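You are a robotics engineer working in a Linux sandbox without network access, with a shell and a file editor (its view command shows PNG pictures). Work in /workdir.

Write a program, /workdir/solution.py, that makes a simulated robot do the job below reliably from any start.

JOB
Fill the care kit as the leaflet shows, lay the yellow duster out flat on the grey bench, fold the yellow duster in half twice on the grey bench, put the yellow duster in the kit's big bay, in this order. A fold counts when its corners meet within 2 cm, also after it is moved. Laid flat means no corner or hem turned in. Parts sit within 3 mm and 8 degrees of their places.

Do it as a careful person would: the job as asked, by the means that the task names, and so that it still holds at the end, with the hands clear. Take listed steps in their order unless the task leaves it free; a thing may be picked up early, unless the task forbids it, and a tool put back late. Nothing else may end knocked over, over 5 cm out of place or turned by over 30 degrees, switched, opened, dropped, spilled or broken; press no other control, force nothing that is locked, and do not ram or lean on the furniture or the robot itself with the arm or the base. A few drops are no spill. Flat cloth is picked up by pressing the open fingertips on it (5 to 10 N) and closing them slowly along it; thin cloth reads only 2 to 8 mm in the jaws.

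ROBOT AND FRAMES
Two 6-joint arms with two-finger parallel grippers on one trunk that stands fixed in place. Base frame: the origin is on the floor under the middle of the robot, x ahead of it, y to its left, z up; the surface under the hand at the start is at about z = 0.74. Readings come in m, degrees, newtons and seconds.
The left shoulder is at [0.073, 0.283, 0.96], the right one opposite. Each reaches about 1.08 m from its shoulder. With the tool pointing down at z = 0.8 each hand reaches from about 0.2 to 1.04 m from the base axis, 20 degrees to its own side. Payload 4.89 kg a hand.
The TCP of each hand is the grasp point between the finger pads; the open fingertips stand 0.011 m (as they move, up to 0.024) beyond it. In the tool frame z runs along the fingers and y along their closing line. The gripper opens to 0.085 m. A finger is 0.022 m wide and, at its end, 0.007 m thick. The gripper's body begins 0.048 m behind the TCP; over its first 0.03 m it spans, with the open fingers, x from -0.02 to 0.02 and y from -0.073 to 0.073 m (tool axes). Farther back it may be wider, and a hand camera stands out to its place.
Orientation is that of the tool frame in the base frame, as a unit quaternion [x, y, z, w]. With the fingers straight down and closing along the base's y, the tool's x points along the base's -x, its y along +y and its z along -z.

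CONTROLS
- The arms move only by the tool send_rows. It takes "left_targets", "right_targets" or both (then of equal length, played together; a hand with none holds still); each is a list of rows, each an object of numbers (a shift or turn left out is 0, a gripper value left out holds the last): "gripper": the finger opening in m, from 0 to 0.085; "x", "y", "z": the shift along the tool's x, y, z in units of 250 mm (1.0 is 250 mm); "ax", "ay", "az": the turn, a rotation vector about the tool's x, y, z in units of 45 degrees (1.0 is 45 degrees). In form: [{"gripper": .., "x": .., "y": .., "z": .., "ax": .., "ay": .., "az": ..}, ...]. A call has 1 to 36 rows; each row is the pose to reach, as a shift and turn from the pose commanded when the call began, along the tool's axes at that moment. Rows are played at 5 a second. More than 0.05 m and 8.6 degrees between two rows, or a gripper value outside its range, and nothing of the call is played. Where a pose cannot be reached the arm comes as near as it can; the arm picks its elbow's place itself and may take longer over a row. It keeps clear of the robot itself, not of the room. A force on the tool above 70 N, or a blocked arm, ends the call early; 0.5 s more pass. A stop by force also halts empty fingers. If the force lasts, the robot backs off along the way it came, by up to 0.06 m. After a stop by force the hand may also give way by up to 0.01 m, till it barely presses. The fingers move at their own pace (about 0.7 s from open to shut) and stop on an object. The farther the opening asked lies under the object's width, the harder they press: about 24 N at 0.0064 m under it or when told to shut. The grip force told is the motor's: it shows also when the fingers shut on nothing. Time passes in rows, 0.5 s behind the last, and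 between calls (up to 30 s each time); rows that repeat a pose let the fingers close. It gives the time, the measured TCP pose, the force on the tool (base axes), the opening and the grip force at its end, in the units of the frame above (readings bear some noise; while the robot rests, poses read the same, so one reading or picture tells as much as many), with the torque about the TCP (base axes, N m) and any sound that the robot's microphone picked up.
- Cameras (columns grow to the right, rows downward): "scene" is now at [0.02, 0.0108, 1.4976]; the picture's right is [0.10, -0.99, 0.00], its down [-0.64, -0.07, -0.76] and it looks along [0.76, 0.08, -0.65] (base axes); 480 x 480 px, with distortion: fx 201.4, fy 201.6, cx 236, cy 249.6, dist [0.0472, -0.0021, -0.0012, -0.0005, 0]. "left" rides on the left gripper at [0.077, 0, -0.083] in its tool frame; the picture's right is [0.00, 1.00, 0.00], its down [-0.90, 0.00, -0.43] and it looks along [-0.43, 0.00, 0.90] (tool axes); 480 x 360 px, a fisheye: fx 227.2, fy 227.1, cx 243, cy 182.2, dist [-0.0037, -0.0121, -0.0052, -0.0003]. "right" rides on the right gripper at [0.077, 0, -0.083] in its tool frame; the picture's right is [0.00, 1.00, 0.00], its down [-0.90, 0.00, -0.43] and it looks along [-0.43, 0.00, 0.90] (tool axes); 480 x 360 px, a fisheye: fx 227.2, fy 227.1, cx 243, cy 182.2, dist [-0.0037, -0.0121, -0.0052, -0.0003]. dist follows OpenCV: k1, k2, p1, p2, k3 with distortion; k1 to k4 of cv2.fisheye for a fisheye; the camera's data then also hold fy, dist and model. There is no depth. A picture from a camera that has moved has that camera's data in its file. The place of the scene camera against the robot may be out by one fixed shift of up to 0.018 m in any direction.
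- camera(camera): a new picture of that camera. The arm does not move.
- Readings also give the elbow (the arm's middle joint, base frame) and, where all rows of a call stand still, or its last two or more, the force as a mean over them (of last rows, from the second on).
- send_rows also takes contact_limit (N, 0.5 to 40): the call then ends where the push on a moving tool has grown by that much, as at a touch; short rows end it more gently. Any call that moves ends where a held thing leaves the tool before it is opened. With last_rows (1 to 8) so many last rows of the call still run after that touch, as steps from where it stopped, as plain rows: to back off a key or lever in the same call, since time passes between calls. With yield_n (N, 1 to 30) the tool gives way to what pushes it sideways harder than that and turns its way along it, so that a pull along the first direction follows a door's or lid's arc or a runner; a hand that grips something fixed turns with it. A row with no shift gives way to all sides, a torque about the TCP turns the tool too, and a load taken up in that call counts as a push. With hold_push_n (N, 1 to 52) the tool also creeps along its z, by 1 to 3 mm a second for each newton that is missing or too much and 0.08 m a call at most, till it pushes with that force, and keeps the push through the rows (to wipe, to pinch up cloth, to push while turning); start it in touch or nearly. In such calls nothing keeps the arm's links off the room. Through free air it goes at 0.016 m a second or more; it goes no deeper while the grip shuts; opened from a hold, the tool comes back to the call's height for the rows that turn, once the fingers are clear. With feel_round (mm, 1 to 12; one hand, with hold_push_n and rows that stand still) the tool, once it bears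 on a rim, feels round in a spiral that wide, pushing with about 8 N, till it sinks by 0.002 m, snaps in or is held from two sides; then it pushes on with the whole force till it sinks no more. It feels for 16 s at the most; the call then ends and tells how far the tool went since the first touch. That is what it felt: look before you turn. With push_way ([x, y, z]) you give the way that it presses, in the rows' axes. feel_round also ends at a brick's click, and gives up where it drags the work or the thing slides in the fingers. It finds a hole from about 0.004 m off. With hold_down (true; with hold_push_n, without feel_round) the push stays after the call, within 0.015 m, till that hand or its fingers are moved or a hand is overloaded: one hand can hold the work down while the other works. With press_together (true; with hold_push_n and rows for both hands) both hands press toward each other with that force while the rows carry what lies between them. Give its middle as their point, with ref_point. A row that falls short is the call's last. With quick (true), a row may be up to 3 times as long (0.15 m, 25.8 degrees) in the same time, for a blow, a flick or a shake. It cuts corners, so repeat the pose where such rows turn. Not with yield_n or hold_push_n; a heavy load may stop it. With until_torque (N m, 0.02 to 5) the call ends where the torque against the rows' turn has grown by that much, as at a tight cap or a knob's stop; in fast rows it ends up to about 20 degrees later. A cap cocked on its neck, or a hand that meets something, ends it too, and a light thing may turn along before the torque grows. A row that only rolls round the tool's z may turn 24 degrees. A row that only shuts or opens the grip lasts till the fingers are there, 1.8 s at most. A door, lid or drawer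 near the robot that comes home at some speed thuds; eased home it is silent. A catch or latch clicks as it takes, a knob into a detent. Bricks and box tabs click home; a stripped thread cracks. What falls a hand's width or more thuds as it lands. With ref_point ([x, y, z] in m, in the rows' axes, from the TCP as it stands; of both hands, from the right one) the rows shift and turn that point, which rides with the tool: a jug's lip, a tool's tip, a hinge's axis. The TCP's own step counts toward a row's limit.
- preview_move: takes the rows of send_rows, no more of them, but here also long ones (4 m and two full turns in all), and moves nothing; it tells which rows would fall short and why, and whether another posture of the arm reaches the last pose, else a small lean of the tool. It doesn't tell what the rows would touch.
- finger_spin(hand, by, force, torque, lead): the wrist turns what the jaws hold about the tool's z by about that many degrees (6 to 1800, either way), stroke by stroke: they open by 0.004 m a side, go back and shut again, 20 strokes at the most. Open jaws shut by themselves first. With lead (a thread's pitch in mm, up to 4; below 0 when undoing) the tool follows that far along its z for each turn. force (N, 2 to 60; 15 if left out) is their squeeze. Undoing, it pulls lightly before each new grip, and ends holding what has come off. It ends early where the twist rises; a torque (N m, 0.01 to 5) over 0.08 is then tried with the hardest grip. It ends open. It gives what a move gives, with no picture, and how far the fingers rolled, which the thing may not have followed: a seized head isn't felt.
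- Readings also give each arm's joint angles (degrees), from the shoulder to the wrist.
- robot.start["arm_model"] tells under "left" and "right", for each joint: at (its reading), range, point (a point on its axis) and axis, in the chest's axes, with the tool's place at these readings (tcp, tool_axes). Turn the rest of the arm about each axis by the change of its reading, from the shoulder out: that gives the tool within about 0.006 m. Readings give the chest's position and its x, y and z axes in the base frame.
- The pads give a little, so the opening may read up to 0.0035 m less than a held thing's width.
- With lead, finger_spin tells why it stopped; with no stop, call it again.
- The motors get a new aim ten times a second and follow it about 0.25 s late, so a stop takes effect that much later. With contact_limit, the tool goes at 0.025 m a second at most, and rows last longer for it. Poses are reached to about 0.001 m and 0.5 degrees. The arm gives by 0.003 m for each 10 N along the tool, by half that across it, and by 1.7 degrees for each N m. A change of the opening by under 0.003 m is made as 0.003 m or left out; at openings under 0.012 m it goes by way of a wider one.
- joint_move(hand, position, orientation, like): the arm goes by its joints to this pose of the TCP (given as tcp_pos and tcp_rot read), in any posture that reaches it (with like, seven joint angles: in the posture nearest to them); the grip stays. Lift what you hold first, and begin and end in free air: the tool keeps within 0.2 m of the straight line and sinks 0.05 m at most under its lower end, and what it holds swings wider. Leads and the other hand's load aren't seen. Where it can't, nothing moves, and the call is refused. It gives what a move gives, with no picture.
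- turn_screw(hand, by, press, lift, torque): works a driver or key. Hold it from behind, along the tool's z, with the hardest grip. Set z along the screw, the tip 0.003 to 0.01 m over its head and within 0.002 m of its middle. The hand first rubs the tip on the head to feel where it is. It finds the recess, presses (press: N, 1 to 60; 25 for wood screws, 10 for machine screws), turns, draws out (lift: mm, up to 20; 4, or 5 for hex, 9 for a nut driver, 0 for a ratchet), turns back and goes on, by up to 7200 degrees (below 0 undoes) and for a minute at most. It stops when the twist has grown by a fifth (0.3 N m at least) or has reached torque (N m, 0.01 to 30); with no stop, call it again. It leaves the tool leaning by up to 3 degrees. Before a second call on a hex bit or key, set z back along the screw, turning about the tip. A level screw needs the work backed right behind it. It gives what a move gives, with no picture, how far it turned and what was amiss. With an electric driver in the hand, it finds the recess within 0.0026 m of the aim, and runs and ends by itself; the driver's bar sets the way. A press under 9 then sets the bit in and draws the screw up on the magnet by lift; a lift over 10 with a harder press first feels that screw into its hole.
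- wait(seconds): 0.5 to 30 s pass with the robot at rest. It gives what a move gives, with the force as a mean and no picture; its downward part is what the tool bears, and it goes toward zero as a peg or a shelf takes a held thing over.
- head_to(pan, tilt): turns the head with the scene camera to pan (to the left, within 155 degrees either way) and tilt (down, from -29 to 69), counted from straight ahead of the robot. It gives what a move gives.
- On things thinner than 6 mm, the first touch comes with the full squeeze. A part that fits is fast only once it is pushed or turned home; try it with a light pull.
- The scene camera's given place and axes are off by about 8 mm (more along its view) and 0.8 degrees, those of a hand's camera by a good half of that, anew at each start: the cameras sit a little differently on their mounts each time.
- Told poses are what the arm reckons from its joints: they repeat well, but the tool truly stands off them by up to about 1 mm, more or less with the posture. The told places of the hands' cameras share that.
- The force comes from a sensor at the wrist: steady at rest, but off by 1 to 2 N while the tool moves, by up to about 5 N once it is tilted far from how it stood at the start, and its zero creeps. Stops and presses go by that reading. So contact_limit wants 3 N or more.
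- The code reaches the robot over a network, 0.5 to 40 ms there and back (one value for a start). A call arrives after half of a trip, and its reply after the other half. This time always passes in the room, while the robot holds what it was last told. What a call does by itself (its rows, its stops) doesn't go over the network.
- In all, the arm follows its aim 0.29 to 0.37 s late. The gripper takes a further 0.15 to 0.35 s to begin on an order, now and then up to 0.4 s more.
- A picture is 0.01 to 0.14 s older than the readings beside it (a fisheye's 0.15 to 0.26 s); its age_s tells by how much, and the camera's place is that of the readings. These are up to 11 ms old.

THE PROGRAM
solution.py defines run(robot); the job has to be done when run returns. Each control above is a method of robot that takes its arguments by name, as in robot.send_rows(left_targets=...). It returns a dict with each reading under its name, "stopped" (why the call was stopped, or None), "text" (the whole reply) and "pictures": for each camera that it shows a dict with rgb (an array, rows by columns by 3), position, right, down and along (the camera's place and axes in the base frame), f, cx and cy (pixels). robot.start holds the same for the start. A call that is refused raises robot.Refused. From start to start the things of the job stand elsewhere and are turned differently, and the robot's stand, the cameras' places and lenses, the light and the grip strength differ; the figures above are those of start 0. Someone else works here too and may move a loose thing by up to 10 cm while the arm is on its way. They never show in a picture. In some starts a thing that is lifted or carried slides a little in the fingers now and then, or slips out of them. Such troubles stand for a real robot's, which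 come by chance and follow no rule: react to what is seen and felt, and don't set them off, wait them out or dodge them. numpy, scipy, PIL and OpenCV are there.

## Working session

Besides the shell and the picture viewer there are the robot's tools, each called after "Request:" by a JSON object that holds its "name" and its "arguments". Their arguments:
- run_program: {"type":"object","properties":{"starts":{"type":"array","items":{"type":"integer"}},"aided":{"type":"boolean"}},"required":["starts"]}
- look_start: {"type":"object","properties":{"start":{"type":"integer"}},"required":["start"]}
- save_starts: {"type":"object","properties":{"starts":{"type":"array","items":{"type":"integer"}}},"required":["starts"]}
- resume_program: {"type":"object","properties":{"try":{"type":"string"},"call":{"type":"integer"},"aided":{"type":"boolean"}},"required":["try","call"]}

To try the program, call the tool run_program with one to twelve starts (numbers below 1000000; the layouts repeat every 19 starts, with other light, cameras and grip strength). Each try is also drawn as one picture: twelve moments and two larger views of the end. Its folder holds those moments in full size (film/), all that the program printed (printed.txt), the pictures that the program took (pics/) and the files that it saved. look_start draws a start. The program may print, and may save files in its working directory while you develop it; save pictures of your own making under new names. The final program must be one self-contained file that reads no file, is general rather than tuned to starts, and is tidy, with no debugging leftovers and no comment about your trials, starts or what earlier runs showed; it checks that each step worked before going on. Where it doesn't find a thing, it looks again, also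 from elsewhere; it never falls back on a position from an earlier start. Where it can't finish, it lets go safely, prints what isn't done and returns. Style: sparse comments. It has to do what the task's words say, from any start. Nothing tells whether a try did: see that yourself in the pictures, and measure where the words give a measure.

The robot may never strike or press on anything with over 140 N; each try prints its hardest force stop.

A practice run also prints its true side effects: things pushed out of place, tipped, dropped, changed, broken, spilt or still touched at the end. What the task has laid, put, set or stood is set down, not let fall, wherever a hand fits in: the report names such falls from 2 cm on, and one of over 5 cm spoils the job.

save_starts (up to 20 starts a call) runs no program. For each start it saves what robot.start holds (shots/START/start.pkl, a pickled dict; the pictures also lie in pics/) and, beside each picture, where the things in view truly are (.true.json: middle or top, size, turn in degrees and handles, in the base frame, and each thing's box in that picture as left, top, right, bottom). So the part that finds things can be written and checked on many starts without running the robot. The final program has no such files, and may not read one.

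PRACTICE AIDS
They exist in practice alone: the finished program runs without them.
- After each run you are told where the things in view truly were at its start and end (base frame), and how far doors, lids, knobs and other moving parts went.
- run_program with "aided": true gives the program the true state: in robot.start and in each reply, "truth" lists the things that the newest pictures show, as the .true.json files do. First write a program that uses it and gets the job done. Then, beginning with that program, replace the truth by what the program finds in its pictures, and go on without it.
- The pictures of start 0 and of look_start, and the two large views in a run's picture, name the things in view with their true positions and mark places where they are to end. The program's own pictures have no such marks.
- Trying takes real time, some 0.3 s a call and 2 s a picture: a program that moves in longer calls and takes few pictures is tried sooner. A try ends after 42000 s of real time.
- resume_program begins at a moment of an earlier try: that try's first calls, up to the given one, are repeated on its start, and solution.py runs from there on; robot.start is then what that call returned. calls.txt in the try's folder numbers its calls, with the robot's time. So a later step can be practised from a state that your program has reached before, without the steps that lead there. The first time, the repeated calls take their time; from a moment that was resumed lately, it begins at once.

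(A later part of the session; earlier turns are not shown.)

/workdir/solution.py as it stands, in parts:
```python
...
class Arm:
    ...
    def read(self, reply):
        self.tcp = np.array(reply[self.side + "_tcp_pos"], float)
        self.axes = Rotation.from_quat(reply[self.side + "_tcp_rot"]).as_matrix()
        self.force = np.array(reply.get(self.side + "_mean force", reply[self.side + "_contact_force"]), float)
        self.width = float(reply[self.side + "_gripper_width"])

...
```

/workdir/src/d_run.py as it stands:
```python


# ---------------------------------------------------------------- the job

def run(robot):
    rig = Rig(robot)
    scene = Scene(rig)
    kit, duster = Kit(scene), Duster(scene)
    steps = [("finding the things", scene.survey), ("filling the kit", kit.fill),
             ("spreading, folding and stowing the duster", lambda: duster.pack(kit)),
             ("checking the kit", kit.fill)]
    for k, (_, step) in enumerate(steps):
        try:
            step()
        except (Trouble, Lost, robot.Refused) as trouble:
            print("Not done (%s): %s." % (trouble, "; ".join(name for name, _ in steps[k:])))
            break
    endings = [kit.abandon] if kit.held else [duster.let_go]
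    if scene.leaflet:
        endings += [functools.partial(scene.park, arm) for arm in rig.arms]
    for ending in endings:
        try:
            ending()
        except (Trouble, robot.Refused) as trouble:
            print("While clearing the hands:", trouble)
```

```bash
cd /workdir && python3 - <<'E'
import re
s=open('src/d_run.py').read()
s=s.replace("except (Trouble, Lost, robot.Refused) as trouble:\n            print(\"Not done (%s): %s.\" % (trouble,","except Exception as trouble:\n            print(\"Not done (%r): %s.\" % (trouble,")
s=s.replace("except (Trouble, robot.Refused) as trouble:","except Exception as trouble:")
open('src/d_run.py','w').write(s)
E
cat src/*.py > solution.py; python3 -m py_compile solution.py; python3 -m pyflakes solution.py; cat src/b1_fit.py src/b2_parts.py src/b3_tray.py | head -420; nproc
```

```text
# ---------------------------------------------------------------- fitting models to pictures

def edge_offsets(view, points, tangents, reach):
    """For points on edges: the pixels to the edge in the picture, their change per metre, and the edge's strength."""
    uv = view.project(points)
    change = (view.project(points[:, None] + 1e-4 * np.eye(3)) - uv[:, None]) / 1e-4
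    along = unit(np.einsum("nk,nkj->nj", tangents, change))
    across = along[:, ::-1] * [1, -1]
    slope = np.einsum("nkj,nj->nk", change, across)
    steps = np.arange(-14, 14.1, 0.5)
    line = uv[:, None] + steps[:, None] * across[:, None]
    profile = np.sqrt(sum(pick(view.colour, line + s * along[:, None]) for s in (-1, 0, 1)) / 3)
    jump = profile[:, 4:] - profile[:, :-4]
    strength = np.hypot(0.6 * jump.mean(-1), norm(jump - jump.mean(-1, keepdims=True)))
    before, here, after = strength[:, :-2], strength[:, 1:-1], strength[:, 2:]
    steps = steps[3:-3]
    window = 0.8 + reach * norm(slope)
    peaks = ((here >= before) & (here > after)) * np.sqrt(here) * np.exp(-0.5 * (steps / window[:, None]) ** 2)
    best = np.arange(len(uv)), peaks.argmax(1)
    offset = steps[best[1]] + 0.25 * (before - after)[best] / np.minimum((before - 2 * here + after)[best], -1e-6)
    seen = pick(view.clear, uv) * pick(view.clear, uv + offset[:, None] * across) > 0.99
    return offset, slope, here[best] * seen * (peaks[best] > 0), seen


def fit(things, views, others=(), reaches=(0.005, 0.004, 0.003, 0.002, 0.001, 0.001), mount=None):
    """Moves the things (and the camera's mount, if given) until their edges lie on those in the views."""
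    size = 6 * len(things) + 6
    priors = [thing.prior() for thing in things]
    for reach in reaches:
        rows, offsets, weights, owners = [], [], [], []
        for view, (k, thing) in itertools.product(views, enumerate(things)):
            points, tangents = thing.edges(view.p)
            for other in (*things, *others):
                shown = ~other.hides(points, view.p)
                points, tangents = points[shown], tangents[shown]
            offset, slope, strength, seen = edge_offsets(view, points, tangents, reach)
            row = np.zeros((len(points), size))
            row[:, 6 * k:6 * k + 6] = np.hstack([slope, np.cross(points - thing.p, slope)])
            if mount is not None:
                row[:, -6:] = -np.hstack([slope @ view.R, np.cross(points - view.p, slope) @ view.R])
            rows.append(row[seen])
            offsets.append(offset[seen])
            weights.append(np.clip(strength[seen] / 0.06 - 0.25, 0, 1))
            owners.append(np.full(seen.sum(), k))
        rows, offsets, weights, owners = map(np.concatenate, (rows, offsets, weights, owners))
        stiffness, pull = np.zeros((size, size)), np.zeros(size)
        for k, (thing, (p, R, matrix)) in enumerate(zip(things, priors)):
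            stiffness[6 * k:6 * k + 6, 6 * k:6 * k + 6] = matrix
            pull[6 * k:6 * k + 6] = matrix @ np.hstack([p - thing.p, rotvec(R @ thing.R.T)])
        stiffness[-6:, -6:] = np.diag(np.array([0.002, 0.002, 0.003, 0.005, 0.005, 0.005]) ** -2)
        pull[-6:] = 0 if mount is None else -stiffness[-6:, -6:] @ mount
        step = np.zeros(size)
        for scale in np.geomspace(1200 * reach, 0.4 + 250 * reach, 5):
            weighted = rows.T * weights / (1 + ((offsets - rows @ step) / scale) ** 2) ** 2
            step = np.linalg.solve(weighted @ rows + stiffness, weighted @ offsets + pull)
        for k, thing in enumerate(things):
            thing.p = thing.p + step[6 * k:6 * k + 3]
            thing.R = Rotation.from_rotvec(step[6 * k + 3:6 * k + 6]).as_matrix() @ thing.R
            thing.seen = int((owners == k).sum())
            thing.sharp = (weights * (abs(offsets - rows @ step) < 1.1))[owners == k].sum() / (thing.seen + 5)
        if mount is not None:
            mount += step[-6:]
            for view in views:
                view.remount(mount)


def ring(radius, spacing=0.003):
    angles = np.linspace(0, 2 * np.pi, max(8, int(2 * np.pi * radius / spacing)), endpoint=False)
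    return np.stack([np.cos(angles), np.sin(angles), 0 * angles], -1)


def rectangle(low, high, spacing=0.008):
    """Points and tangents along a level rectangle's sides."""
    corners = np.array([at(low, 0), [high[0], low[1], 0], at(high, 0), [low[0], high[1], 0]])
    sides = [(np.linspace(a, b, int(norm(b - a) / spacing))[1:-1], unit(b - a))
             for a, b in zip(corners, np.roll(corners, -1, 0))]
    return np.vstack([p for p, _ in sides]), np.vstack([np.tile(t, (len(p), 1)) for p, t in sides])


# ---------------------------------------------------------------- the parts

def stick(colour):
    return [(0, 7, colour), (0.9, 7.8, colour), (64, 7.8, colour), (70, 4.9, colour)]


def tin(colour):
    return [(0, 23.6, "white"), (0.4, 24, "olive"), (24, 24.3, colour), (24.1, 25, colour), (34.5, 25.2, colour), (36, 24.4, colour)]


# Rings from foot to top: height and radius in mm, and the colour from there upward.
SHAPES = {
    "cream stick": stick("cream"), "orange stick": stick("orange"),
    "brown stick": stick("brown"), "black stick": stick("black"),
    "brush": [(0, 11.3, "tan"), (33, 11.5, "tan"), (40.5, 12.8, "steel"), (53, 12.6, "bristle"),
              (74, 14.4, "bristle"), (80, 12.8, "bristle")],
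    "green tin": tin("green"), "red tin": tin("red"),
    "bottle": [(0, 16.6, "amber"), (20.5, 17.1, "cream"), (51.5, 17.1, "amber"), (55.5, 16.8, "amber"),
               (67, 9, "amber"), (69.5, 9, "white"), (69.6, 10.6, "white"), (84, 10.5, "white")],
}
SURE = 0.45


def frame(axis):
    """Axes whose z is this one."""
    x = unit(np.cross([0, 1, 0] if abs(axis[1]) < 0.8 else [1, 0, 0], axis))
    return np.column_stack([x, np.cross(axis, x), axis])


class Part:
    """A round part: p is its middle, and its axis points to its top."""

    def __init__(self, name, p, axis=UP):
        self.name, self.p, self.R = name, np.array(p, float), frame(unit(axis))
        z, r, colours = zip(*SHAPES[name])
        self.height, self.radius = z[-1] / 1000, max(r) / 1000
        self.z = np.array([0, *z, z[-1]]) / 1000 - self.height / 2
        self.r = np.array([0, *r, 0]) / 1000
        self.colours = [colours[0], *colours]
        self.lengths = np.hypot(np.diff(self.z), np.diff(self.r))
        self.normals = np.column_stack([np.diff(self.z), -np.diff(self.r)]) / self.lengths[:, None]
        tilt = 0.05 if self.radius > 0.02 else 0.003
        self.allow(0.02, 0.001, tilt)

    def allow(self, aside, up, tilt):
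        """Sets how far a fit may move the part."""
        self.slack = np.diag(np.array([aside, aside, up, tilt, tilt, tilt]) ** -2)

    @property
    def axis(self):
        return self.R[:, 2]

    def prior(self):
        return self.p, self.R, self.slack

    def facing(self, eye):
        """Axes turned toward the eye, and the eye's distance from the axis and height along it."""
        height = (eye - self.p) @ self.axis
        out = eye - self.p - height * self.axis
        x = unit(out + 1e-9 * self.R[:, 0])
        return np.column_stack([x, np.cross(self.axis, x), self.axis]), norm(out), height

    def edges(self, eye):
        """Points and tangents of the outline and the colour borders, as seen from the eye."""
        R, distance, height = self.facing(eye)
        points, tangents = [], []

        def shows(k, cos):
            return self.normals[k, 0] * (distance * cos - self.r[k]) + self.normals[k, 1] * (height - self.z[k])

        for k in range(1, len(self.lengths)):
            circle = ring(self.r[k])
            below, above = shows(k - 1, circle[:, 0]), shows(k, circle[:, 0])
            border = self.colours[k - 1] != self.colours[k]
            circle = circle[(below * above < 0) | (border & (np.maximum(below, above) > 0))]
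            points.append(circle * self.r[k] + self.z[k] * UP)
            tangents.append(np.cross(UP, circle))
            if shows(k, 1) * shows(k, -1) < 0:
                cos = shows(k, 0) / (shows(k, 0) - shows(k, 1))
                count = int(self.lengths[k] * np.sqrt(1 - (height / np.hypot(distance, height)) ** 2) / 0.002)
                for side in (-1, 1):
                    way = np.array([cos, side * np.sqrt(1 - cos ** 2), 0])
                    a, b = (way * self.r[j] + self.z[j] * UP for j in (k, k + 1))
                    points.append(a + np.outer((np.arange(count) + 0.5) / max(count, 1), b - a))
                    tangents.append(np.tile(unit(b - a), (count, 1)))
        return self.p + np.vstack(points) @ R.T, np.vstack(tangents) @ R.T

    def moved(self, shift, spin=np.eye(3)):
        return Part(self.name, self.p + shift, spin @ self.axis)

    def distance(self, points):
        q = (points - self.p) @ self.R
        return norm(np.maximum(np.stack([norm(q[..., :2]) - self.radius, abs(q[..., 2]) - self.height / 2], -1), 0))

    def rims(self):
        """Points round its foot, its widest part and its top."""
        rings = [ring(1, 0.4) * self.r[k] + self.z[k] * UP for k in (1, np.argmax(self.r), -2)]
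        return self.p + np.vstack(rings) @ self.R.T

    def hides(self, points, eye):
        """Which points the part covers."""
        way = unit(eye - points)
        nearest = ((self.p - points) * way).sum(1)
        near = (norm(points + nearest[:, None] * way - self.p) < 0.047) & (nearest > -0.047)
        t = np.maximum(nearest[near, None] + np.linspace(-0.045, 0.045, 19), 0)
        q = (points[near, None] + t[..., None] * way[near, None] - self.p) @ self.R
        inside = norm(q[..., :2]) < np.interp(q[..., 2], self.z[1:-1], self.r[1:-1]) - 0.0007
        near[near] = (inside & (abs(q[..., 2]) < self.height / 2 - 0.0007)).any(1)
        return near

    def skin(self, spacing=0.005):
        """Points over the surface, their normals and their colours."""
        points, normals, colours = [], [], []
        for k, length in enumerate(self.lengths):
            count = round(length / spacing)
            for s in (np.arange(count) + 0.5) / max(count, 1):
                r, z = (v[k] + s * (v[k + 1] - v[k]) for v in (self.r, self.z))
                circle = ring(r, spacing)
                points.append(circle * r + z * UP)
                normals.append(circle * self.normals[k, 0] + UP * self.normals[k, 1])
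                colours += [self.colours[k]] * len(circle)
        return self.p + np.vstack(points) @ self.R.T, np.vstack(normals) @ self.R.T, np.array(colours)

    def likeness(self, views, places, axes, others=()):
        """How well the pictures' colours suit the part, for each of these places and axes."""
        points, normals, colours = self.skin(0.007)
        frames = np.array([frame(axis) @ self.R.T for axis in axes]).transpose(0, 2, 1)
        points, normals = np.array(places)[:, None] + (points - self.p) @ frames, normals @ frames
        hits, areas = ({colour: 0 for colour in set(colours)} for _ in range(2))
        for view in views:
            uv = view.project(points)
            area = np.maximum((unit(view.p - points) * normals).sum(-1) - 0.2, 0) * pick(view.clear, uv)
            for other in (self, *others) if len(places) == 1 else ():
                area[0] *= ~other.hides(points[0] + 0.001 * normals[0], view.p)
            for colour in hits:
                own = colours == colour
                hits[colour] += (pick(view.match(colour), uv[:, own]) * area[:, own]).sum(1)
                areas[colour] += area[:, own].sum(1)
        shares = {colour: np.sqrt(areas[colour]) * (0.3 if colour in ("steel", "olive") else 1) for colour in hits}
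        return sum(shares[c] * hits[c] / (areas[c] + 0.3) for c in hits) / (sum(shares.values()) + 0.2)

    def settle(self, views, others=(), reaches=(0.004, 0.003, 0.002, 0.001)):
        """Fits the part to the views; gives a mark from 0 to 1 for the match."""
        fit([self], views, others, reaches)
        self.like = self.likeness(views, [self.p], [self.axis], others)[0]
        self.mark = self.sharp ** 2 * min(1, self.like / 0.5) ** 0.6
        return self.mark

    def shows(self, views, others):
        """Fits the part to the views; tells whether it is there."""
        self.settle(views, others, (0.003, 0.002, 0.001))
        return self.sharp > 0.52 and self.like > (0.15 if self.radius > 0.02 else 0.02)


def search(name, views, grid, others=(), level=BENCH + 0.004, aslant=False):
    """The matches for this part, standing or lying at about this level, or aslant; the best first."""
    model = Part(name, [0, 0, 0])
    height, radius = model.height, model.radius
    telling = [np.max([view.match(c) for c in set(model.colours) - {"steel", "white"}], 0) for view in views]

    def spots(*heights):
        total = count = 0
        for (view, image), z in itertools.product(zip(views, telling), heights):
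            uv = view.project(grid.points(level + z))
            clear = pick(view.clear, uv) * (norm(grid.points(level) - view.p) < 0.6)
            inner, outer = (cv2.GaussianBlur(pick(image, uv), (0, 0), s * radius / grid.cell) for s in (0.45, 1.5))
            total, count = total + (inner - outer) * clear, count + clear
        return grid.peaks(total / (count + 0.7 * len(heights)), 4, 0.03)

    def tilted(places, z, tilts):
        axes = [turn(toward(way), tilt) @ UP for way in range(0, 360, 15) for tilt in tilts]
        return [(at(xy, z) + shift * height * axis, axis) for xy in places for axis in axes
                for shift in (-0.3, -0.15, 0, 0.15, 0.3)]

    if aslant:
        groups = [tilted(spots(z), level + z, (20, 45, 70, 90, 110, 135)) for z in (0.02, 0.04)]
    else:
        groups = [tilted(spots(radius), level + radius, (90,)),
                  [(at(xy + shift, level + height / 2), sign * UP) for xy in spots(*np.array([0.3, 0.6, 0.9]) * height)
                   for shift in 0.003 * np.array([(0, 0), (1, 0), (0, 1), (-1, 0), (0, -1)])
                   for sign in ((1, -1) if radius > 0.02 else (1,))]]
    found = []
    for poses in filter(None, groups):
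        marks, tried = model.likeness(views, *zip(*poses)), []
        for k in np.argsort(-marks):
            p, axis = poses[k]
            if marks[k] < max(0.2, 0.6 * marks.max()) or len(tried) == 4:
                break
            if all(norm(p - q) > 0.018 or axis @ a < 0.5 for q, a in tried):
                tried.append(poses[k])
                found.append(Part(name, p, axis))
                if aslant:
                    found[-1].allow(0.02, 0.02, 0.3)
                found[-1].settle(views, others, np.geomspace(0.006, 0.001, 8 if aslant else 5))
    found = [part for part in found if all(norm(part.p - other.p) > 0.014 for other in others)]
    return sorted(found, key=lambda part: -part.mark)


# ---------------------------------------------------------------- the tray, the board and the bench

# The leaflet's order; each place from the tray's middle, and the radius of the ring or rim around it.
HOLES = {"cream stick": (0.133, 0.096, 0.0143), "orange stick": (0.133, 0.051, 0.0139),
         "brown stick": (0.133, 0.006, 0.0138), "black stick": (0.133, -0.039, 0.0137),
         "brush": (0.133, -0.091, 0.0116), "green tin": (0.072, 0.078, 0.0303), "red tin": (0.072, 0, 0.0303),
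         "bottle": (0.072, -0.078, 0.0174)}
BAY = np.array([[-0.1565, -0.1115], [0.035, 0.1115]])
FLOOR, DEPTH = BENCH + 0.006, 0.016


class Slab:
    """A rectangular thing on the bench; p is the middle of its outline, which lies at the level top."""
    yaws = range(-90, 90, 3)

    def __init__(self, xy, yaw):
        self.p, self.R = at(xy, self.top), turn(UP, yaw)
        self.points, self.tangents = self.outline(0.008)

    @classmethod
    def outline(cls, spacing):
        return rectangle(-cls.half, cls.half, spacing)

    def prior(self):
        return self.p, self.R, np.diag(np.array([0.02, 0.02, 1e-5, 1e-5, 1e-5, 0.1]) ** -2)

    def edges(self, eye):
        return self.p + self.points @ self.R.T, self.tangents @ self.R.T

    def hides(self, points, eye):
        share = np.maximum(self.top - points[:, 2:], 0) / (eye[2] - points[:, 2:])
        return (points[:, 2] < self.top - 0.001) & self.solid(points + share * (eye - points))

    def local(self, xy):
        return (np.asarray(xy)[..., :2] - self.p[:2]) @ self.R[:2, :2]

    def place(self, xy, z):
        return at(self.p + self.R @ at(xy, 0), z)

    def outside(self, xy):
        """How far these places are from it, seen from above."""
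        return norm(np.maximum(abs(self.local(xy)) - self.half, 0))

    def solid(self, points):
        return self.outside(points) == 0

    @classmethod
    def find(cls, views, grid, others=()):
        """The best match in these views, by the step from dark to light across its outline."""
        slopes = 0
        for view in views:
            uv = view.project(grid.points(cls.top))
            image = cv2.GaussianBlur(pick(view.tint, uv)[..., 0], (0, 0), 1)
            slopes = slopes + np.clip(np.gradient(image), -0.03, 0.03) * (pick(view.clear, uv) > 0.99)
        span, options = int(norm(cls.half) / grid.cell) + 1, []
        for yaw in cls.yaws:
            points, tangents = (v @ turn(UP, yaw).T for v in cls.outline(grid.cell))
            kernels = np.zeros((2, 2 * span + 1, 2 * span + 1), np.float32)
            i, j = np.round(points[:, :2] / grid.cell + span).astype(int).T
            kernels[:, i, j] = np.cross(UP, tangents)[:, :2].T
            score = sum(cv2.filter2D(s, -1, k, borderType=cv2.BORDER_CONSTANT) for s, k in zip(slopes, kernels))
            options += [(score.max(), cls(xy, yaw)) for xy in grid.peaks(score, 1, 0)]
        found = [slab for _, slab in sorted(options, key=lambda option: -option[0])[:2]]
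        for slab in found:
            fit([slab], views, others)
        return max(found, key=lambda slab: slab.sharp, default=None)


class Board(Slab):
    top, half = BENCH + 0.008, np.array([0.15, 0.105])


class Leaflet(Slab):
    """It stands like a tent, and is found by the foot of its face."""
    top, half, yaws = BENCH, np.array([0.097, 0.21]), range(-39, 40, 2)

    @classmethod
    def outline(cls, spacing):
        points, tangents = super().outline(spacing)
        foot = points[:, 0] < 0.001 - cls.half[0]
        return points[foot], tangents[foot]

    def screens(self, xy):
        """Whether these places lie under it or behind it, where its pictures would seem to be."""
        x, y = np.moveaxis(self.local(xy), -1, 0)
        return (x > 0.004 - self.half[0]) & (abs(y) < self.half[1] + 0.01 + 0.3 * (x + self.half[0]))

    def skin(self):
        x, y = np.meshgrid(np.linspace(-1, 1, 31), np.linspace(-1, 1, 25))
        return self.p + np.dstack([x * self.half[0], y * self.half[1], 0.268 * (1 - abs(x))]).reshape(-1, 3) @ self.R.T


class Tray(Slab):
    top, half, yaws = FLOOR + DEPTH, np.array([0.165, 0.12]), range(-180, 180, 3)

    def __init__(self, xy, yaw):
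        super().__init__(xy, yaw)
        lines = [(self.points, self.tangents), rectangle(*BAY)]
        lines += [([x, y, 0] + r * ring(r, 0.002), np.cross(UP, ring(r, 0.002))) for x, y, r in HOLES.values()]
        self.points, self.tangents = (np.vstack(v) for v in zip(*lines))

    def solid(self, points):
        xy = self.local(points)
        return super().solid(points) & ~((xy > BAY[0]) & (xy < BAY[1])).all(-1)

    def seated(self, name):
        """The part as it stands in its hole."""
        part = Part(name, self.place(HOLES[name], FLOOR))
        part.p[2] += part.height / 2
        return part


def bench_edges(views, tray):
    """The x of the bench's front edge and the y of its left end, where the wooden trim meets the grey top."""
    grid = Grid([0.25, -0.6], [1.0, 1.0], 0.002)
    tint, seen = grid.mosaic(views, [view.tint[..., 2] for view in views])
    valid = cv2.erode(np.uint8((seen > 0) & (tray.outside(grid.xy) > 0.02)), np.ones((7, 7)))
    along_x, along_y = np.gradient(cv2.GaussianBlur(tint.clip(0, 0.3), (0, 0), 1)) * valid
    front = along_x.sum(1).argmin()
    end = (along_y[front:].sum(0) * (grid.xy[0, :, 1] > tray.p[1])).argmax()
    return grid.place((front, end)) + [-0.003, 0.003]
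2
python3.13: No module named pyflakes
```

Request:
{"name": "run_program", "arguments": {"starts": [1000,1001,1002,1003,1004,1005,1006,1007,1008,1009,1010,1011]}}

```text
start 1000: the program ran to its end; ended at 1120 s after 537 calls; force stops 0; side effects: none; picture: runs/059_start1000/film.png
truly, at the start (base frame, m): green wax tin middle [0.908, -0.16, 0.766], turned 33.0 degrees; red wax tin middle [0.697, -0.173, 0.766], turned 14.0 degrees; oil bottle middle [0.554, -0.174, 0.757], turned -93.0 degrees; cream filler stick middle [0.66, -0.286, 0.783], turned -92.0 degrees; orange filler stick middle [0.682, -0.233, 0.783], turned -92.0 degrees; brown filler stick middle [0.77, -0.166, 0.783], turned -92.0 degrees; black filler stick middle [0.758, -0.228, 0.783], turned -92.0 degrees; round wax brush middle [0.82, -0.233, 0.788], turned -114.0 degrees; yellow duster middle [0.669, 0.15, 0.76], its own corners [[0.712, 0.197, 0.741], [0.767, 0.139, 0.741], [0.623, 0.169, 0.782], [0.61, 0.225, 0.741]], 20% lying open; grey bench top [0.895, 0.11, 0.74], turned -90.0 degrees; kit's big bay top [0.694, 0.435, 0.746], turned -90.0 degrees; polish parts board middle [0.768, -0.228, 0.744], turned -92.0 degrees; care kit tray middle [0.755, 0.435, 0.751], turned -90.0 degrees
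truly, at the end (base frame, m): green wax tin middle [0.827, 0.513, 0.764], turned 23.0 degrees; red wax tin middle [0.828, 0.436, 0.764], turned 14.0 degrees; oil bottle middle [0.827, 0.358, 0.788], turned -80.0 degrees; cream filler stick middle [0.889, 0.531, 0.781], turned -92.0 degrees; orange filler stick middle [0.889, 0.487, 0.781], turned -63.0 degrees; brown filler stick middle [0.889, 0.441, 0.781], turned -17.0 degrees; black filler stick middle [0.889, 0.396, 0.781], turned -32.0 degrees; round wax brush middle [0.889, 0.344, 0.786], turned -55.0 degrees; yellow duster middle [0.695, 0.436, 0.75], its own corners [[0.62, 0.361, 0.756], [0.636, 0.357, 0.754], [0.62, 0.369, 0.747], [0.621, 0.363, 0.75]], 26% lying open; grey bench top [0.895, 0.11, 0.74], turned -90.0 degrees; kit's big bay top [0.694, 0.435, 0.746], turned -90.0 degrees
truly, parts that move: brown carton right bottom flap turns from 90 (shut) to 0 (open) degrees: -0 at the start, -0 to -0 on the way, -0 at the end; brown carton back bottom flap turns from 90 (shut) to 0 (open) degrees: 0 at the start, 0 to 0 on the way, 0 at the end; brown carton front bottom flap turns from 90 (shut) to 0 (open) degrees: 0 at the start, 0 to 0 on the way, 0 at the end; brown carton back wall turns from 90 (shut) to 0 (open) degrees: 178 at the start, 178 to 178 on the way, 178 at the end
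green tin: stopped in row 2 (left hand): the held thing left the tool; the commanded pose is now the measured one
green tin: stopped in row 6 (left hand): the held thing left the tool; the commanded pose is now the measured one

start 1001: the program ran to its end; ended at 758 s after 355 calls; force stops 0; side effects: none; picture: runs/059_start1001/film.png
truly, at the start (base frame, m): green wax tin middle [0.822, -0.387, 0.764], turned -54.0 degrees; red wax tin middle [0.495, -0.331, 0.762], turned -44.0 degrees; oil bottle middle [0.753, -0.297, 0.79], turned -44.0 degrees; cream filler stick middle [0.559, -0.367, 0.783], turned -92.0 degrees; orange filler stick middle [0.581, -0.314, 0.783], turned -92.0 degrees; brown filler stick middle [0.668, -0.248, 0.783], turned -92.0 degrees; black filler stick middle [0.656, -0.309, 0.783], turned -92.0 degrees; round wax brush middle [0.706, -0.23, 0.788], turned -180.0 degrees; yellow duster middle [0.633, 0.066, 0.764], its own corners [[0.704, 0.089, 0.741], [0.706, -0.004, 0.745], [0.587, 0.086, 0.793], [0.652, 0.161, 0.741]], 19% lying open; grey bench top [0.795, 0.01, 0.74], turned -90.0 degrees; kit's big bay top [0.594, 0.335, 0.746], turned -90.0 degrees; polish parts board middle [0.666, -0.31, 0.744], turned -92.0 degrees; care kit tray middle [0.655, 0.335, 0.751], turned -90.0 degrees
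truly, at the end (base frame, m): green wax tin middle [0.731, 0.414, 0.764], turned -9.0 degrees; red wax tin middle [0.73, 0.336, 0.764], turned -75.0 degrees; oil bottle middle [0.728, 0.258, 0.788], turned -29.0 degrees; cream filler stick middle [0.793, 0.432, 0.781], turned -78.0 degrees; orange filler stick middle [0.792, 0.386, 0.781], turned -19.0 degrees; brown filler stick middle [0.791, 0.341, 0.781], turned -63.0 degrees; black filler stick middle [0.79, 0.296, 0.781], turned -34.0 degrees; round wax brush middle [0.789, 0.244, 0.786], turned -135.0 degrees; yellow duster middle [0.588, 0.335, 0.75], its own corners [[0.503, 0.267, 0.75], [0.516, 0.266, 0.752], [0.503, 0.274, 0.747], [0.504, 0.271, 0.748]], 27% lying open; grey bench top [0.795, 0.01, 0.74], turned -90.0 degrees; kit's big bay top [0.596, 0.339, 0.746], turned -91.0 degrees; care kit tray middle [0.657, 0.338, 0.751], turned -91.0 degrees

start 1002: the program ran to its end; ended at 941 s after 418 calls; force stops 0; side effects: none; picture: runs/059_start1002/film.png
truly, at the start (base frame, m): green wax tin middle [0.723, -0.33, 0.766], turned -153.0 degrees; red wax tin middle [0.561, -0.363, 0.766], turned 90.0 degrees; oil bottle middle [0.75, -0.236, 0.79], turned -74.0 degrees; cream filler stick middle [0.515, -0.362, 0.783], turned -92.0 degrees; orange filler stick middle [0.537, -0.309, 0.783], turned -92.0 degrees; brown filler stick middle [0.624, -0.242, 0.783], turned -92.0 degrees; black filler stick middle [0.612, -0.303, 0.783], turned -92.0 degrees; round wax brush middle [0.654, -0.379, 0.788], turned 129.0 degrees; yellow duster middle [0.576, 0.027, 0.759], its own corners [[0.637, 0.057, 0.741], [0.66, -0.037, 0.741], [0.581, 0.069, 0.79], [0.558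, 0.101, 0.741]], 20% lying open; grey bench top [0.795, 0.01, 0.74], turned -90.0 degrees; kit's big bay top [0.594, 0.335, 0.746], turned -90.0 degrees; polish parts board middle [0.622, -0.304, 0.744], turned -92.0 degrees; care kit tray middle [0.655, 0.335, 0.751], turned -90.0 degrees; care kit leaflet middle [0.947, -0.032, 0.873], turned -83.0 degrees
truly, at the end (base frame, m): green wax tin middle [0.727, 0.413, 0.764], turned -123.0 degrees; red wax tin middle [0.728, 0.335, 0.764], turned 120.0 degrees; oil bottle middle [0.726, 0.258, 0.788], turned -74.0 degrees; cream filler stick middle [0.788, 0.431, 0.781], turned -92.0 degrees; orange filler stick middle [0.787, 0.386, 0.781], turned 28.0 degrees; brown filler stick middle [0.788, 0.342, 0.781], turned -62.0 degrees; black filler stick middle [0.788, 0.296, 0.781], turned -32.0 degrees; round wax brush middle [0.788, 0.244, 0.786], turned -156.0 degrees; yellow duster middle [0.591, 0.336, 0.75], its own corners [[0.515, 0.27, 0.747], [0.53, 0.26, 0.758], [0.514, 0.261, 0.75], [0.515, 0.263, 0.748]], 27% lying open; grey bench top [0.795, 0.01, 0.74], turned -90.0 degrees; kit's big bay top [0.594, 0.336, 0.746], turned -90.0 degrees; care kit tray middle [0.655, 0.335, 0.751], turned -90.0 degrees

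start 1003: the program ran to its end; ended at 1156 s after 479 calls; force stops 0; side effects: none; picture: runs/059_start1003/film.png
truly, at the start (base frame, m): green wax tin middle [0.665, -0.286, 0.766], turned 21.0 degrees; red wax tin middle [0.477, -0.132, 0.766], turned -179.0 degrees; oil bottle middle [0.82, -0.216, 0.757], turned 90.0 degrees; cream filler stick middle [0.5, -0.277, 0.783], turned -90.0 degrees; orange filler stick middle [0.52, -0.223, 0.783], turned -90.0 degrees; brown filler stick middle [0.605, -0.153, 0.783], turned -90.0 degrees; black filler stick middle [0.595, -0.215, 0.783], turned -90.0 degrees; round wax brush middle [0.745, -0.151, 0.788], turned -141.0 degrees; yellow duster middle [0.579, 0.161, 0.761], its own corners [[0.636, 0.185, 0.741], [0.66, 0.102, 0.741], [0.574, 0.181, 0.803], [0.603, 0.251, 0.741]], 20% lying open; grey bench top [0.745, 0.11, 0.74], turned -90.0 degrees; kit's big bay top [0.544, 0.435, 0.746], turned -90.0 degrees; care kit tray middle [0.605, 0.435, 0.751], turned -90.0 degrees; polish parts board middle [0.605, -0.215, 0.744], turned -90.0 degrees; care kit leaflet middle [0.932, 0.093, 0.873], turned -82.0 degrees
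truly, at the end (base frame, m): green wax tin middle [0.681, 0.511, 0.764], turned 36.0 degrees; red wax tin middle [0.68, 0.432, 0.764], turned -179.0 degrees; oil bottle middle [0.678, 0.354, 0.788], turned -69.0 degrees; cream filler stick middle [0.742, 0.528, 0.781], turned -106.0 degrees; orange filler stick middle [0.741, 0.482, 0.781], turned -15.0 degrees; brown filler stick middle [0.74, 0.437, 0.781], turned -60.0 degrees; black filler stick middle [0.74, 0.392, 0.781], turned -30.0 degrees; round wax brush middle [0.739, 0.341, 0.786], turned -95.0 degrees; yellow duster middle [0.54, 0.436, 0.75], its own corners [[0.462, 0.362, 0.751], [0.474, 0.365, 0.753], [0.459, 0.371, 0.748], [0.46, 0.364, 0.75]], 26% lying open; grey bench top [0.745, 0.11, 0.74], turned -90.0 degrees; kit's big bay top [0.546, 0.435, 0.746], turned -91.0 degrees; care kit tray middle [0.607, 0.434, 0.751], turned -91.0 degrees

start 1004: the program ran to its end; ended at 3196 s after 1180 calls; force stops 0; side effects: none; picture: runs/059_start1004/film.png
truly, at the start (base frame, m): green wax tin middle [0.596, -0.483, 0.766], turned -116.0 degrees; red wax tin middle [0.458, -0.332, 0.766], turned 123.0 degrees; oil bottle middle [0.714, -0.4, 0.79], turned 72.0 degrees; cream filler stick middle [0.484, -0.467, 0.783], turned -94.0 degrees; orange filler stick middle [0.508, -0.415, 0.783], turned -94.0 degrees; brown filler stick middle [0.598, -0.351, 0.783], turned -94.0 degrees; black filler stick middle [0.583, -0.412, 0.783], turned -94.0 degrees; round wax brush middle [0.789, -0.343, 0.753], turned -94.0 degrees; yellow duster middle [0.611, -0.104, 0.762], its own corners [[0.687, -0.066, 0.741], [0.695, -0.168, 0.749], [0.573, -0.056, 0.77], [0.602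, -0.027, 0.741]], 19% lying open; grey bench top [0.745, -0.09, 0.74], turned -90.0 degrees; kit's big bay top [0.544, 0.235, 0.746], turned -90.0 degrees; polish parts board middle [0.593, -0.413, 0.744], turned -94.0 degrees; care kit tray middle [0.605, 0.235, 0.751], turned -90.0 degrees; care kit leaflet middle [0.926, -0.045, 0.873], turned -87.0 degrees
truly, at the end (base frame, m): green wax tin middle [0.671, 0.312, 0.764], turned -72.0 degrees; red wax tin middle [0.669, 0.234, 0.764], turned 117.0 degrees; oil bottle middle [0.667, 0.155, 0.788], turned 102.0 degrees; cream filler stick middle [0.732, 0.329, 0.781], turned 40.0 degrees; orange filler stick middle [0.731, 0.283, 0.781], turned -20.0 degrees; brown filler stick middle [0.73, 0.239, 0.781], turned -20.0 degrees; black filler stick middle [0.729, 0.193, 0.781], turned -20.0 degrees; round wax brush middle [0.728, 0.142, 0.786], turned 162.0 degrees; yellow duster middle [0.581, -0.062, 0.742], its own corners [[0.426, -0.224, 0.742], [0.732, -0.213, 0.746], [0.732, 0.096, 0.741], [0.426, 0.092, 0.746]], 97% lying open; grey bench top [0.745, -0.09, 0.74], turned -90.0 degrees; kit's big bay top [0.536, 0.236, 0.746], turned -91.0 degrees; care kit tray middle [0.597, 0.235, 0.751], turned -91.0 degrees; polish parts board middle [0.593, -0.413, 0.744], turned -94.0 degrees
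duster: it does not come to lie flat
duster: it does not come to lie flat
duster: it does not come to lie flat
duster: it does not come to lie flat
Not done (Trouble('the duster is not folded and in its bay')): spreading, folding and stowing the duster; checking the kit.

start 1005: the program ran to its end; ended at 780 s after 455 calls; force stops 0; side effects: none; picture: runs/059_start1005/film.png
truly, at the start (base frame, m): green wax tin middle [0.798, -0.484, 0.766], turned 16.0 degrees; red wax tin middle [0.581, -0.349, 0.766], turned -93.0 degrees; oil bottle middle [0.785, -0.404, 0.79], turned 163.0 degrees; cream filler stick middle [0.57, -0.473, 0.783], turned -93.0 degrees; orange filler stick middle [0.592, -0.42, 0.783], turned -93.0 degrees; brown filler stick middle [0.68, -0.354, 0.783], turned -93.0 degrees; black filler stick middle [0.668, -0.415, 0.783], turned -93.0 degrees; round wax brush middle [0.76, -0.346, 0.788], turned 74.0 degrees; yellow duster middle [0.687, -0.069, 0.76], its own corners [[0.755, -0.032, 0.754], [0.763, -0.142, 0.741], [0.655, -0.023, 0.784], [0.698, 0.043, 0.741]], 21% lying open; grey bench top [0.845, -0.09, 0.74], turned -90.0 degrees; kit's big bay top [0.644, 0.235, 0.746], turned -90.0 degrees; care kit tray middle [0.705, 0.235, 0.751], turned -90.0 degrees; polish parts board middle [0.678, -0.416, 0.744], turned -93.0 degrees
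truly, at the end (base frame, m): green wax tin middle [0.778, 0.313, 0.764], turned 17.0 degrees; red wax tin middle [0.581, -0.349, 0.766], turned -93.0 degrees; oil bottle middle [0.785, -0.403, 0.79], turned 163.0 degrees; cream filler stick middle [0.839, 0.331, 0.781], turned 20.0 degrees; orange filler stick middle [0.839, 0.286, 0.781], turned -17.0 degrees; brown filler stick middle [0.839, 0.242, 0.781], turned -102.0 degrees; black filler stick middle [0.838, 0.197, 0.781], turned -138.0 degrees; round wax brush middle [0.838, 0.144, 0.786], turned 74.0 degrees; yellow duster middle [0.687, -0.069, 0.76], its own corners [[0.755, -0.032, 0.754], [0.764, -0.142, 0.741], [0.654, -0.023, 0.784], [0.698, 0.043, 0.741]], 21% lying open; grey bench top [0.845, -0.09, 0.74], turned -90.0 degrees; kit's big bay top [0.645, 0.236, 0.746], turned -90.0 degrees; care kit tray middle [0.706, 0.236, 0.751], turned -90.0 degrees
cream stick: it does not show where it was
brown stick: stopped in row 29 (left hand): the held thing left the tool; the commanded pose is now the measured one
green tin: stopped in row 22 (right hand): the held thing left the tool; the commanded pose is now the measured one
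green tin: stopped in row 6 (left hand): the held thing left the tool; the commanded pose is now the measured one
Not done (Trouble('the green tin is not in the kit')): filling the kit; spreading, folding and stowing the duster; checking the kit.

start 1006: the program ran to its end; ended at 1182 s after 496 calls; force stops 0; side effects: none; picture: runs/059_start1006/film.png
truly, at the start (base frame, m): green wax tin middle [0.832, -0.272, 0.766], turned -69.0 degrees; red wax tin middle [0.556, -0.19, 0.765], turned -10.0 degrees; oil bottle middle [0.794, -0.188, 0.79], turned 20.0 degrees; cream filler stick middle [0.61, -0.274, 0.783], turned -89.0 degrees; orange filler stick middle [0.629, -0.22, 0.783], turned -89.0 degrees; brown filler stick middle [0.712, -0.148, 0.783], turned -89.0 degrees; black filler stick middle [0.703, -0.21, 0.783], turned -89.0 degrees; round wax brush middle [0.877, -0.176, 0.78], turned 78.0 degrees; yellow duster middle [0.685, 0.13, 0.759], its own corners [[0.742, 0.178, 0.741], [0.783, 0.082, 0.744], [0.675, 0.172, 0.785], [0.612, 0.211, 0.745]], 22% lying open; grey bench top [0.845, 0.11, 0.74], turned -90.0 degrees; kit's big bay top [0.644, 0.435, 0.746], turned -90.0 degrees; polish parts board middle [0.713, -0.21, 0.744], turned -89.0 degrees; care kit tray middle [0.705, 0.435, 0.751], turned -90.0 degrees
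truly, at the end (base frame, m): green wax tin middle [0.78, 0.516, 0.764], turned -25.0 degrees; red wax tin middle [0.78, 0.437, 0.764], turned -39.0 degrees; oil bottle middle [0.778, 0.359, 0.788], turned 21.0 degrees; cream filler stick middle [0.842, 0.532, 0.781], turned -103.0 degrees; orange filler stick middle [0.841, 0.487, 0.781], turned -14.0 degrees; brown filler stick middle [0.841, 0.443, 0.781], turned -74.0 degrees; black filler stick middle [0.841, 0.397, 0.781], turned -28.0 degrees; round wax brush middle [0.84, 0.346, 0.786], turned 138.0 degrees; yellow duster middle [0.647, 0.437, 0.751], its own corners [[0.579, 0.365, 0.747], [0.581, 0.359, 0.759], [0.568, 0.362, 0.756], [0.58, 0.36, 0.749]], 27% lying open; grey bench top [0.845, 0.11, 0.74], turned -90.0 degrees; kit's big bay top [0.647, 0.438, 0.746], turned -90.0 degrees; care kit tray middle [0.708, 0.437, 0.751], turned -90.0 degrees

start 1007: the program ran to its end; ended at 858 s after 387 calls; force stops 0; side effects: none; picture: runs/059_start1007/film.png
truly, at the start (base frame, m): green wax tin middle [0.777, -0.27, 0.766], turned -60.0 degrees; red wax tin middle [0.543, -0.267, 0.763], turned 161.0 degrees; oil bottle middle [0.93, -0.247, 0.757], turned -87.0 degrees; cream filler stick middle [0.602, -0.271, 0.783], turned -89.0 degrees; orange filler stick middle [0.621, -0.216, 0.783], turned -89.0 degrees; brown filler stick middle [0.704, -0.144, 0.783], turned -89.0 degrees; black filler stick middle [0.696, -0.206, 0.783], turned -89.0 degrees; round wax brush middle [0.75, -0.182, 0.788], turned -178.0 degrees; yellow duster middle [0.71, 0.117, 0.761], its own corners [[0.76, 0.178, 0.741], [0.799, 0.079, 0.741], [0.659, 0.146, 0.762], [0.68,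 0.21, 0.741]], 20% lying open; grey bench top [0.845, 0.11, 0.74], turned -90.0 degrees; kit's big bay top [0.644, 0.435, 0.746], turned -90.0 degrees; polish parts board middle [0.706, -0.206, 0.744], turned -89.0 degrees; care kit tray middle [0.705, 0.435, 0.751], turned -90.0 degrees
truly, at the end (base frame, m): green wax tin middle [0.782, 0.512, 0.764], turned -30.0 degrees; red wax tin middle [0.781, 0.434, 0.764], turned 132.0 degrees; oil bottle middle [0.778, 0.356, 0.788], turned -111.0 degrees; cream filler stick middle [0.844, 0.528, 0.781], turned -104.0 degrees; orange filler stick middle [0.843, 0.484, 0.781], turned -14.0 degrees; brown filler stick middle [0.841, 0.438, 0.781], turned 32.0 degrees; black filler stick middle [0.841, 0.393, 0.781], turned -28.0 degrees; round wax brush middle [0.84, 0.341, 0.786], turned -132.0 degrees; yellow duster middle [0.647, 0.433, 0.75], its own corners [[0.571, 0.365, 0.747], [0.577, 0.36, 0.752], [0.569, 0.362, 0.751], [0.571, 0.363, 0.749]], 26% lying open; grey bench top [0.845, 0.11, 0.74], turned -90.0 degrees; kit's big bay top [0.648, 0.436, 0.746], turned -91.0 degrees; care kit tray middle [0.709, 0.435, 0.751], turned -91.0 degrees
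bottle: it does not show where it was

start 1008: the program ran to its end; ended at 1146 s after 500 calls; force stops 0; side effects: none; picture: runs/059_start1008/film.png
truly, at the start (base frame, m): green wax tin middle [0.846, -0.155, 0.766], turned 48.0 degrees; red wax tin middle [0.563, -0.156, 0.766], turned -125.0 degrees; oil bottle middle [0.92, -0.259, 0.757], turned 89.0 degrees; cream filler stick middle [0.599, -0.278, 0.783], turned -89.0 degrees; orange filler stick middle [0.618, -0.224, 0.783], turned -89.0 degrees; brown filler stick middle [0.703, -0.153, 0.783], turned -89.0 degrees; black filler stick middle [0.693, -0.215, 0.783], turned -89.0 degrees; round wax brush middle [0.736, -0.253, 0.788], turned 76.0 degrees; yellow duster middle [0.665, 0.078, 0.761], its own corners [[0.732, 0.109, 0.748], [0.743, 0.009, 0.746], [0.628, 0.101, 0.792], [0.671, 0.192, 0.741]], 21% lying open; grey bench top [0.845, 0.11, 0.74], turned -90.0 degrees; kit's big bay top [0.644, 0.435, 0.746], turned -90.0 degrees; care kit tray middle [0.705, 0.435, 0.751], turned -90.0 degrees; polish parts board middle [0.703, -0.215, 0.744], turned -89.0 degrees
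truly, at the end (base frame, m): green wax tin middle [0.779, 0.511, 0.764], turned 92.0 degrees; red wax tin middle [0.777, 0.433, 0.764], turned -124.0 degrees; oil bottle middle [0.777, 0.356, 0.788], turned 29.0 degrees; cream filler stick middle [0.84, 0.53, 0.781], turned -105.0 degrees; orange filler stick middle [0.84, 0.485, 0.781], turned -15.0 degrees; brown filler stick middle [0.839, 0.439, 0.781], turned -60.0 degrees; black filler stick middle [0.839, 0.394, 0.781], turned 0.0 degrees; round wax brush middle [0.838, 0.342, 0.786], turned 136.0 degrees; yellow duster middle [0.641, 0.432, 0.75], its own corners [[0.571, 0.361, 0.758], [0.57, 0.361, 0.751], [0.565, 0.358, 0.753], [0.566, 0.358, 0.755]], 27% lying open; grey bench top [0.845, 0.11, 0.74], turned -90.0 degrees; kit's big bay top [0.645, 0.435, 0.746], turned -90.0 degrees; care kit tray middle [0.706, 0.434, 0.751], turned -90.0 degrees
duster: the fingers did not get hold of it

start 1009: the program ran to its end; ended at 975 s after 455 calls; force stops 0; side effects: none; picture: runs/059_start1009/film.png
truly, at the start (base frame, m): green wax tin middle [0.511, -0.24, 0.766], turned 22.0 degrees; red wax tin middle [0.444, -0.337, 0.764], turned 176.0 degrees; oil bottle middle [0.732, -0.236, 0.79], turned -5.0 degrees; cream filler stick middle [0.514, -0.383, 0.783], turned -76.0 degrees; orange filler stick middle [0.52, -0.326, 0.783], turned -76.0 degrees; brown filler stick middle [0.586, -0.238, 0.783], turned -76.0 degrees; black filler stick middle [0.591, -0.3, 0.783], turned -76.0 degrees; round wax brush middle [0.699, -0.319, 0.788], turned 16.0 degrees; yellow duster middle [0.604, -0.014, 0.762], its own corners [[0.658, 0.052, 0.741], [0.701, -0.037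, 0.741], [0.585, 0.015, 0.797], [0.57, 0.09, 0.741]], 20% lying open; grey bench top [0.745, 0.01, 0.74], turned -90.0 degrees; kit's big bay top [0.544, 0.335, 0.746], turned -90.0 degrees; care kit tray middle [0.605, 0.335, 0.751], turned -90.0 degrees; polish parts board middle [0.601, -0.298, 0.744], turned -76.0 degrees; care kit leaflet middle [0.915, 0.045, 0.873], turned -95.0 degrees
truly, at the end (base frame, m): green wax tin middle [0.679, 0.415, 0.764], turned 38.0 degrees; red wax tin middle [0.679, 0.338, 0.764], turned -139.0 degrees; oil bottle middle [0.678, 0.258, 0.788], turned -8.0 degrees; cream filler stick middle [0.74, 0.433, 0.781], turned -76.0 degrees; orange filler stick middle [0.74, 0.388, 0.781], turned -6.0 degrees; brown filler stick middle [0.739, 0.343, 0.781], turned -64.0 degrees; black filler stick middle [0.739, 0.298, 0.781], turned -16.0 degrees; round wax brush middle [0.739, 0.246, 0.786], turned 1.0 degrees; yellow duster middle [0.537, 0.332, 0.75], its own corners [[0.458, 0.262, 0.752], [0.459, 0.263, 0.749], [0.458, 0.266, 0.747], [0.466, 0.262, 0.753]], 26% lying open; grey bench top [0.745, 0.01, 0.74], turned -90.0 degrees; kit's big bay top [0.545, 0.337, 0.746], turned -90.0 degrees; care kit tray middle [0.606, 0.337, 0.751], turned -90.0 degrees
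brown stick: stopped in row 9 (left hand): the held thing left the tool; the commanded pose is now the measured one
brown stick: stopped in row 19 (left hand): the held thing left the tool; the commanded pose is now the measured one

start 1010: the program ran to its end; ended at 818 s after 364 calls; force stops 0; side effects: none; picture: runs/059_start1010/film.png
truly, at the start (base frame, m): green wax tin middle [0.835, -0.33, 0.766], turned -40.0 degrees; red wax tin middle [0.572, -0.193, 0.766], turned -76.0 degrees; oil bottle middle [0.775, -0.183, 0.79], turned -177.0 degrees; cream filler stick middle [0.596, -0.336, 0.783], turned -87.0 degrees; orange filler stick middle [0.614, -0.281, 0.783], turned -87.0 degrees; brown filler stick middle [0.695, -0.206, 0.783], turned -87.0 degrees; black filler stick middle [0.688, -0.269, 0.783], turned -87.0 degrees; round wax brush middle [0.564, -0.253, 0.788], turned -86.0 degrees; yellow duster middle [0.713, 0.032, 0.763], its own corners [[0.772, 0.047, 0.741], [0.784, -0.042, 0.744], [0.682, 0.081, 0.781], [0.681, 0.134, 0.744]], 19% lying open; grey bench top [0.845, 0.06, 0.74], turned -90.0 degrees; kit's big bay top [0.644, 0.385, 0.746], turned -90.0 degrees; care kit tray middle [0.705, 0.385, 0.751], turned -90.0 degrees; polish parts board middle [0.698, -0.268, 0.744], turned -87.0 degrees; care kit leaflet middle [1.054, 0.172, 0.873], turned -93.0 degrees
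truly, at the end (base frame, m): green wax tin middle [0.778, 0.463, 0.764], turned 6.0 degrees; red wax tin middle [0.778, 0.385, 0.764], turned -75.0 degrees; oil bottle middle [0.777, 0.308, 0.788], turned -177.0 degrees; cream filler stick middle [0.839, 0.481, 0.781], turned -85.0 degrees; orange filler stick middle [0.839, 0.436, 0.781], turned 3.0 degrees; brown filler stick middle [0.839, 0.39, 0.781], turned -72.0 degrees; black filler stick middle [0.838, 0.345, 0.781], turned -27.0 degrees; round wax brush middle [0.839, 0.294, 0.786], turned -131.0 degrees; yellow duster middle [0.642, 0.384, 0.75], its own corners [[0.57, 0.307, 0.749], [0.564, 0.314, 0.751], [0.582, 0.308, 0.754], [0.57, 0.308, 0.747]], 26% lying open; grey bench top [0.845, 0.06, 0.74], turned -90.0 degrees; kit's big bay top [0.645, 0.385, 0.746], turned -90.0 degrees; care kit tray middle [0.706, 0.385, 0.751], turned -90.0 degrees

start 1011: the program ran to its end; ended at 764 s after 357 calls; force stops 0; side effects: none; picture: runs/059_start1011/film.png
truly, at the start (base frame, m): green wax tin middle [0.778, -0.298, 0.763], turned 162.0 degrees; red wax tin middle [0.474, -0.229, 0.766], turned -152.0 degrees; oil bottle middle [0.666, -0.261, 0.79], turned -160.0 degrees; cream filler stick middle [0.49, -0.381, 0.783], turned -99.0 degrees; orange filler stick middle [0.518, -0.33, 0.783], turned -99.0 degrees; brown filler stick middle [0.613, -0.275, 0.783], turned -99.0 degrees; black filler stick middle [0.593, -0.334, 0.783], turned -99.0 degrees; round wax brush middle [0.669, -0.38, 0.788], turned -90.0 degrees; yellow duster middle [0.611, 0.032, 0.762], its own corners [[0.67, 0.067, 0.741], [0.701, -0.019, 0.741], [0.617, 0.049, 0.799], [0.584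, 0.129, 0.741]], 21% lying open; grey bench top [0.745, 0.01, 0.74], turned -90.0 degrees; kit's big bay top [0.544, 0.335, 0.746], turned -90.0 degrees; polish parts board middle [0.603, -0.336, 0.744], turned -99.0 degrees; care kit tray middle [0.605, 0.335, 0.751], turned -90.0 degrees; care kit leaflet middle [0.929, 0.115, 0.873], turned -100.0 degrees
truly, at the end (base frame, m): green wax tin middle [0.677, 0.413, 0.764], turned -153.0 degrees; red wax tin middle [0.677, 0.335, 0.764], turned -153.0 degrees; oil bottle middle [0.676, 0.257, 0.788], turned -161.0 degrees; cream filler stick middle [0.738, 0.431, 0.781], turned -84.0 degrees; orange filler stick middle [0.737, 0.386, 0.781], turned -24.0 degrees; brown filler stick middle [0.737, 0.341, 0.781], turned -69.0 degrees; black filler stick middle [0.737, 0.296, 0.781], turned -39.0 degrees; round wax brush middle [0.738, 0.244, 0.786], turned -120.0 degrees; yellow duster middle [0.541, 0.331, 0.75], its own corners [[0.465, 0.261, 0.747], [0.464, 0.257, 0.748], [0.463, 0.255, 0.749], [0.469, 0.258, 0.753]], 27% lying open; grey bench top [0.745, 0.01, 0.74], turned -90.0 degrees; kit's big bay top [0.543, 0.335, 0.746], turned -90.0 degrees; care kit tray middle [0.604, 0.335, 0.751], turned -90.0 degrees
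```

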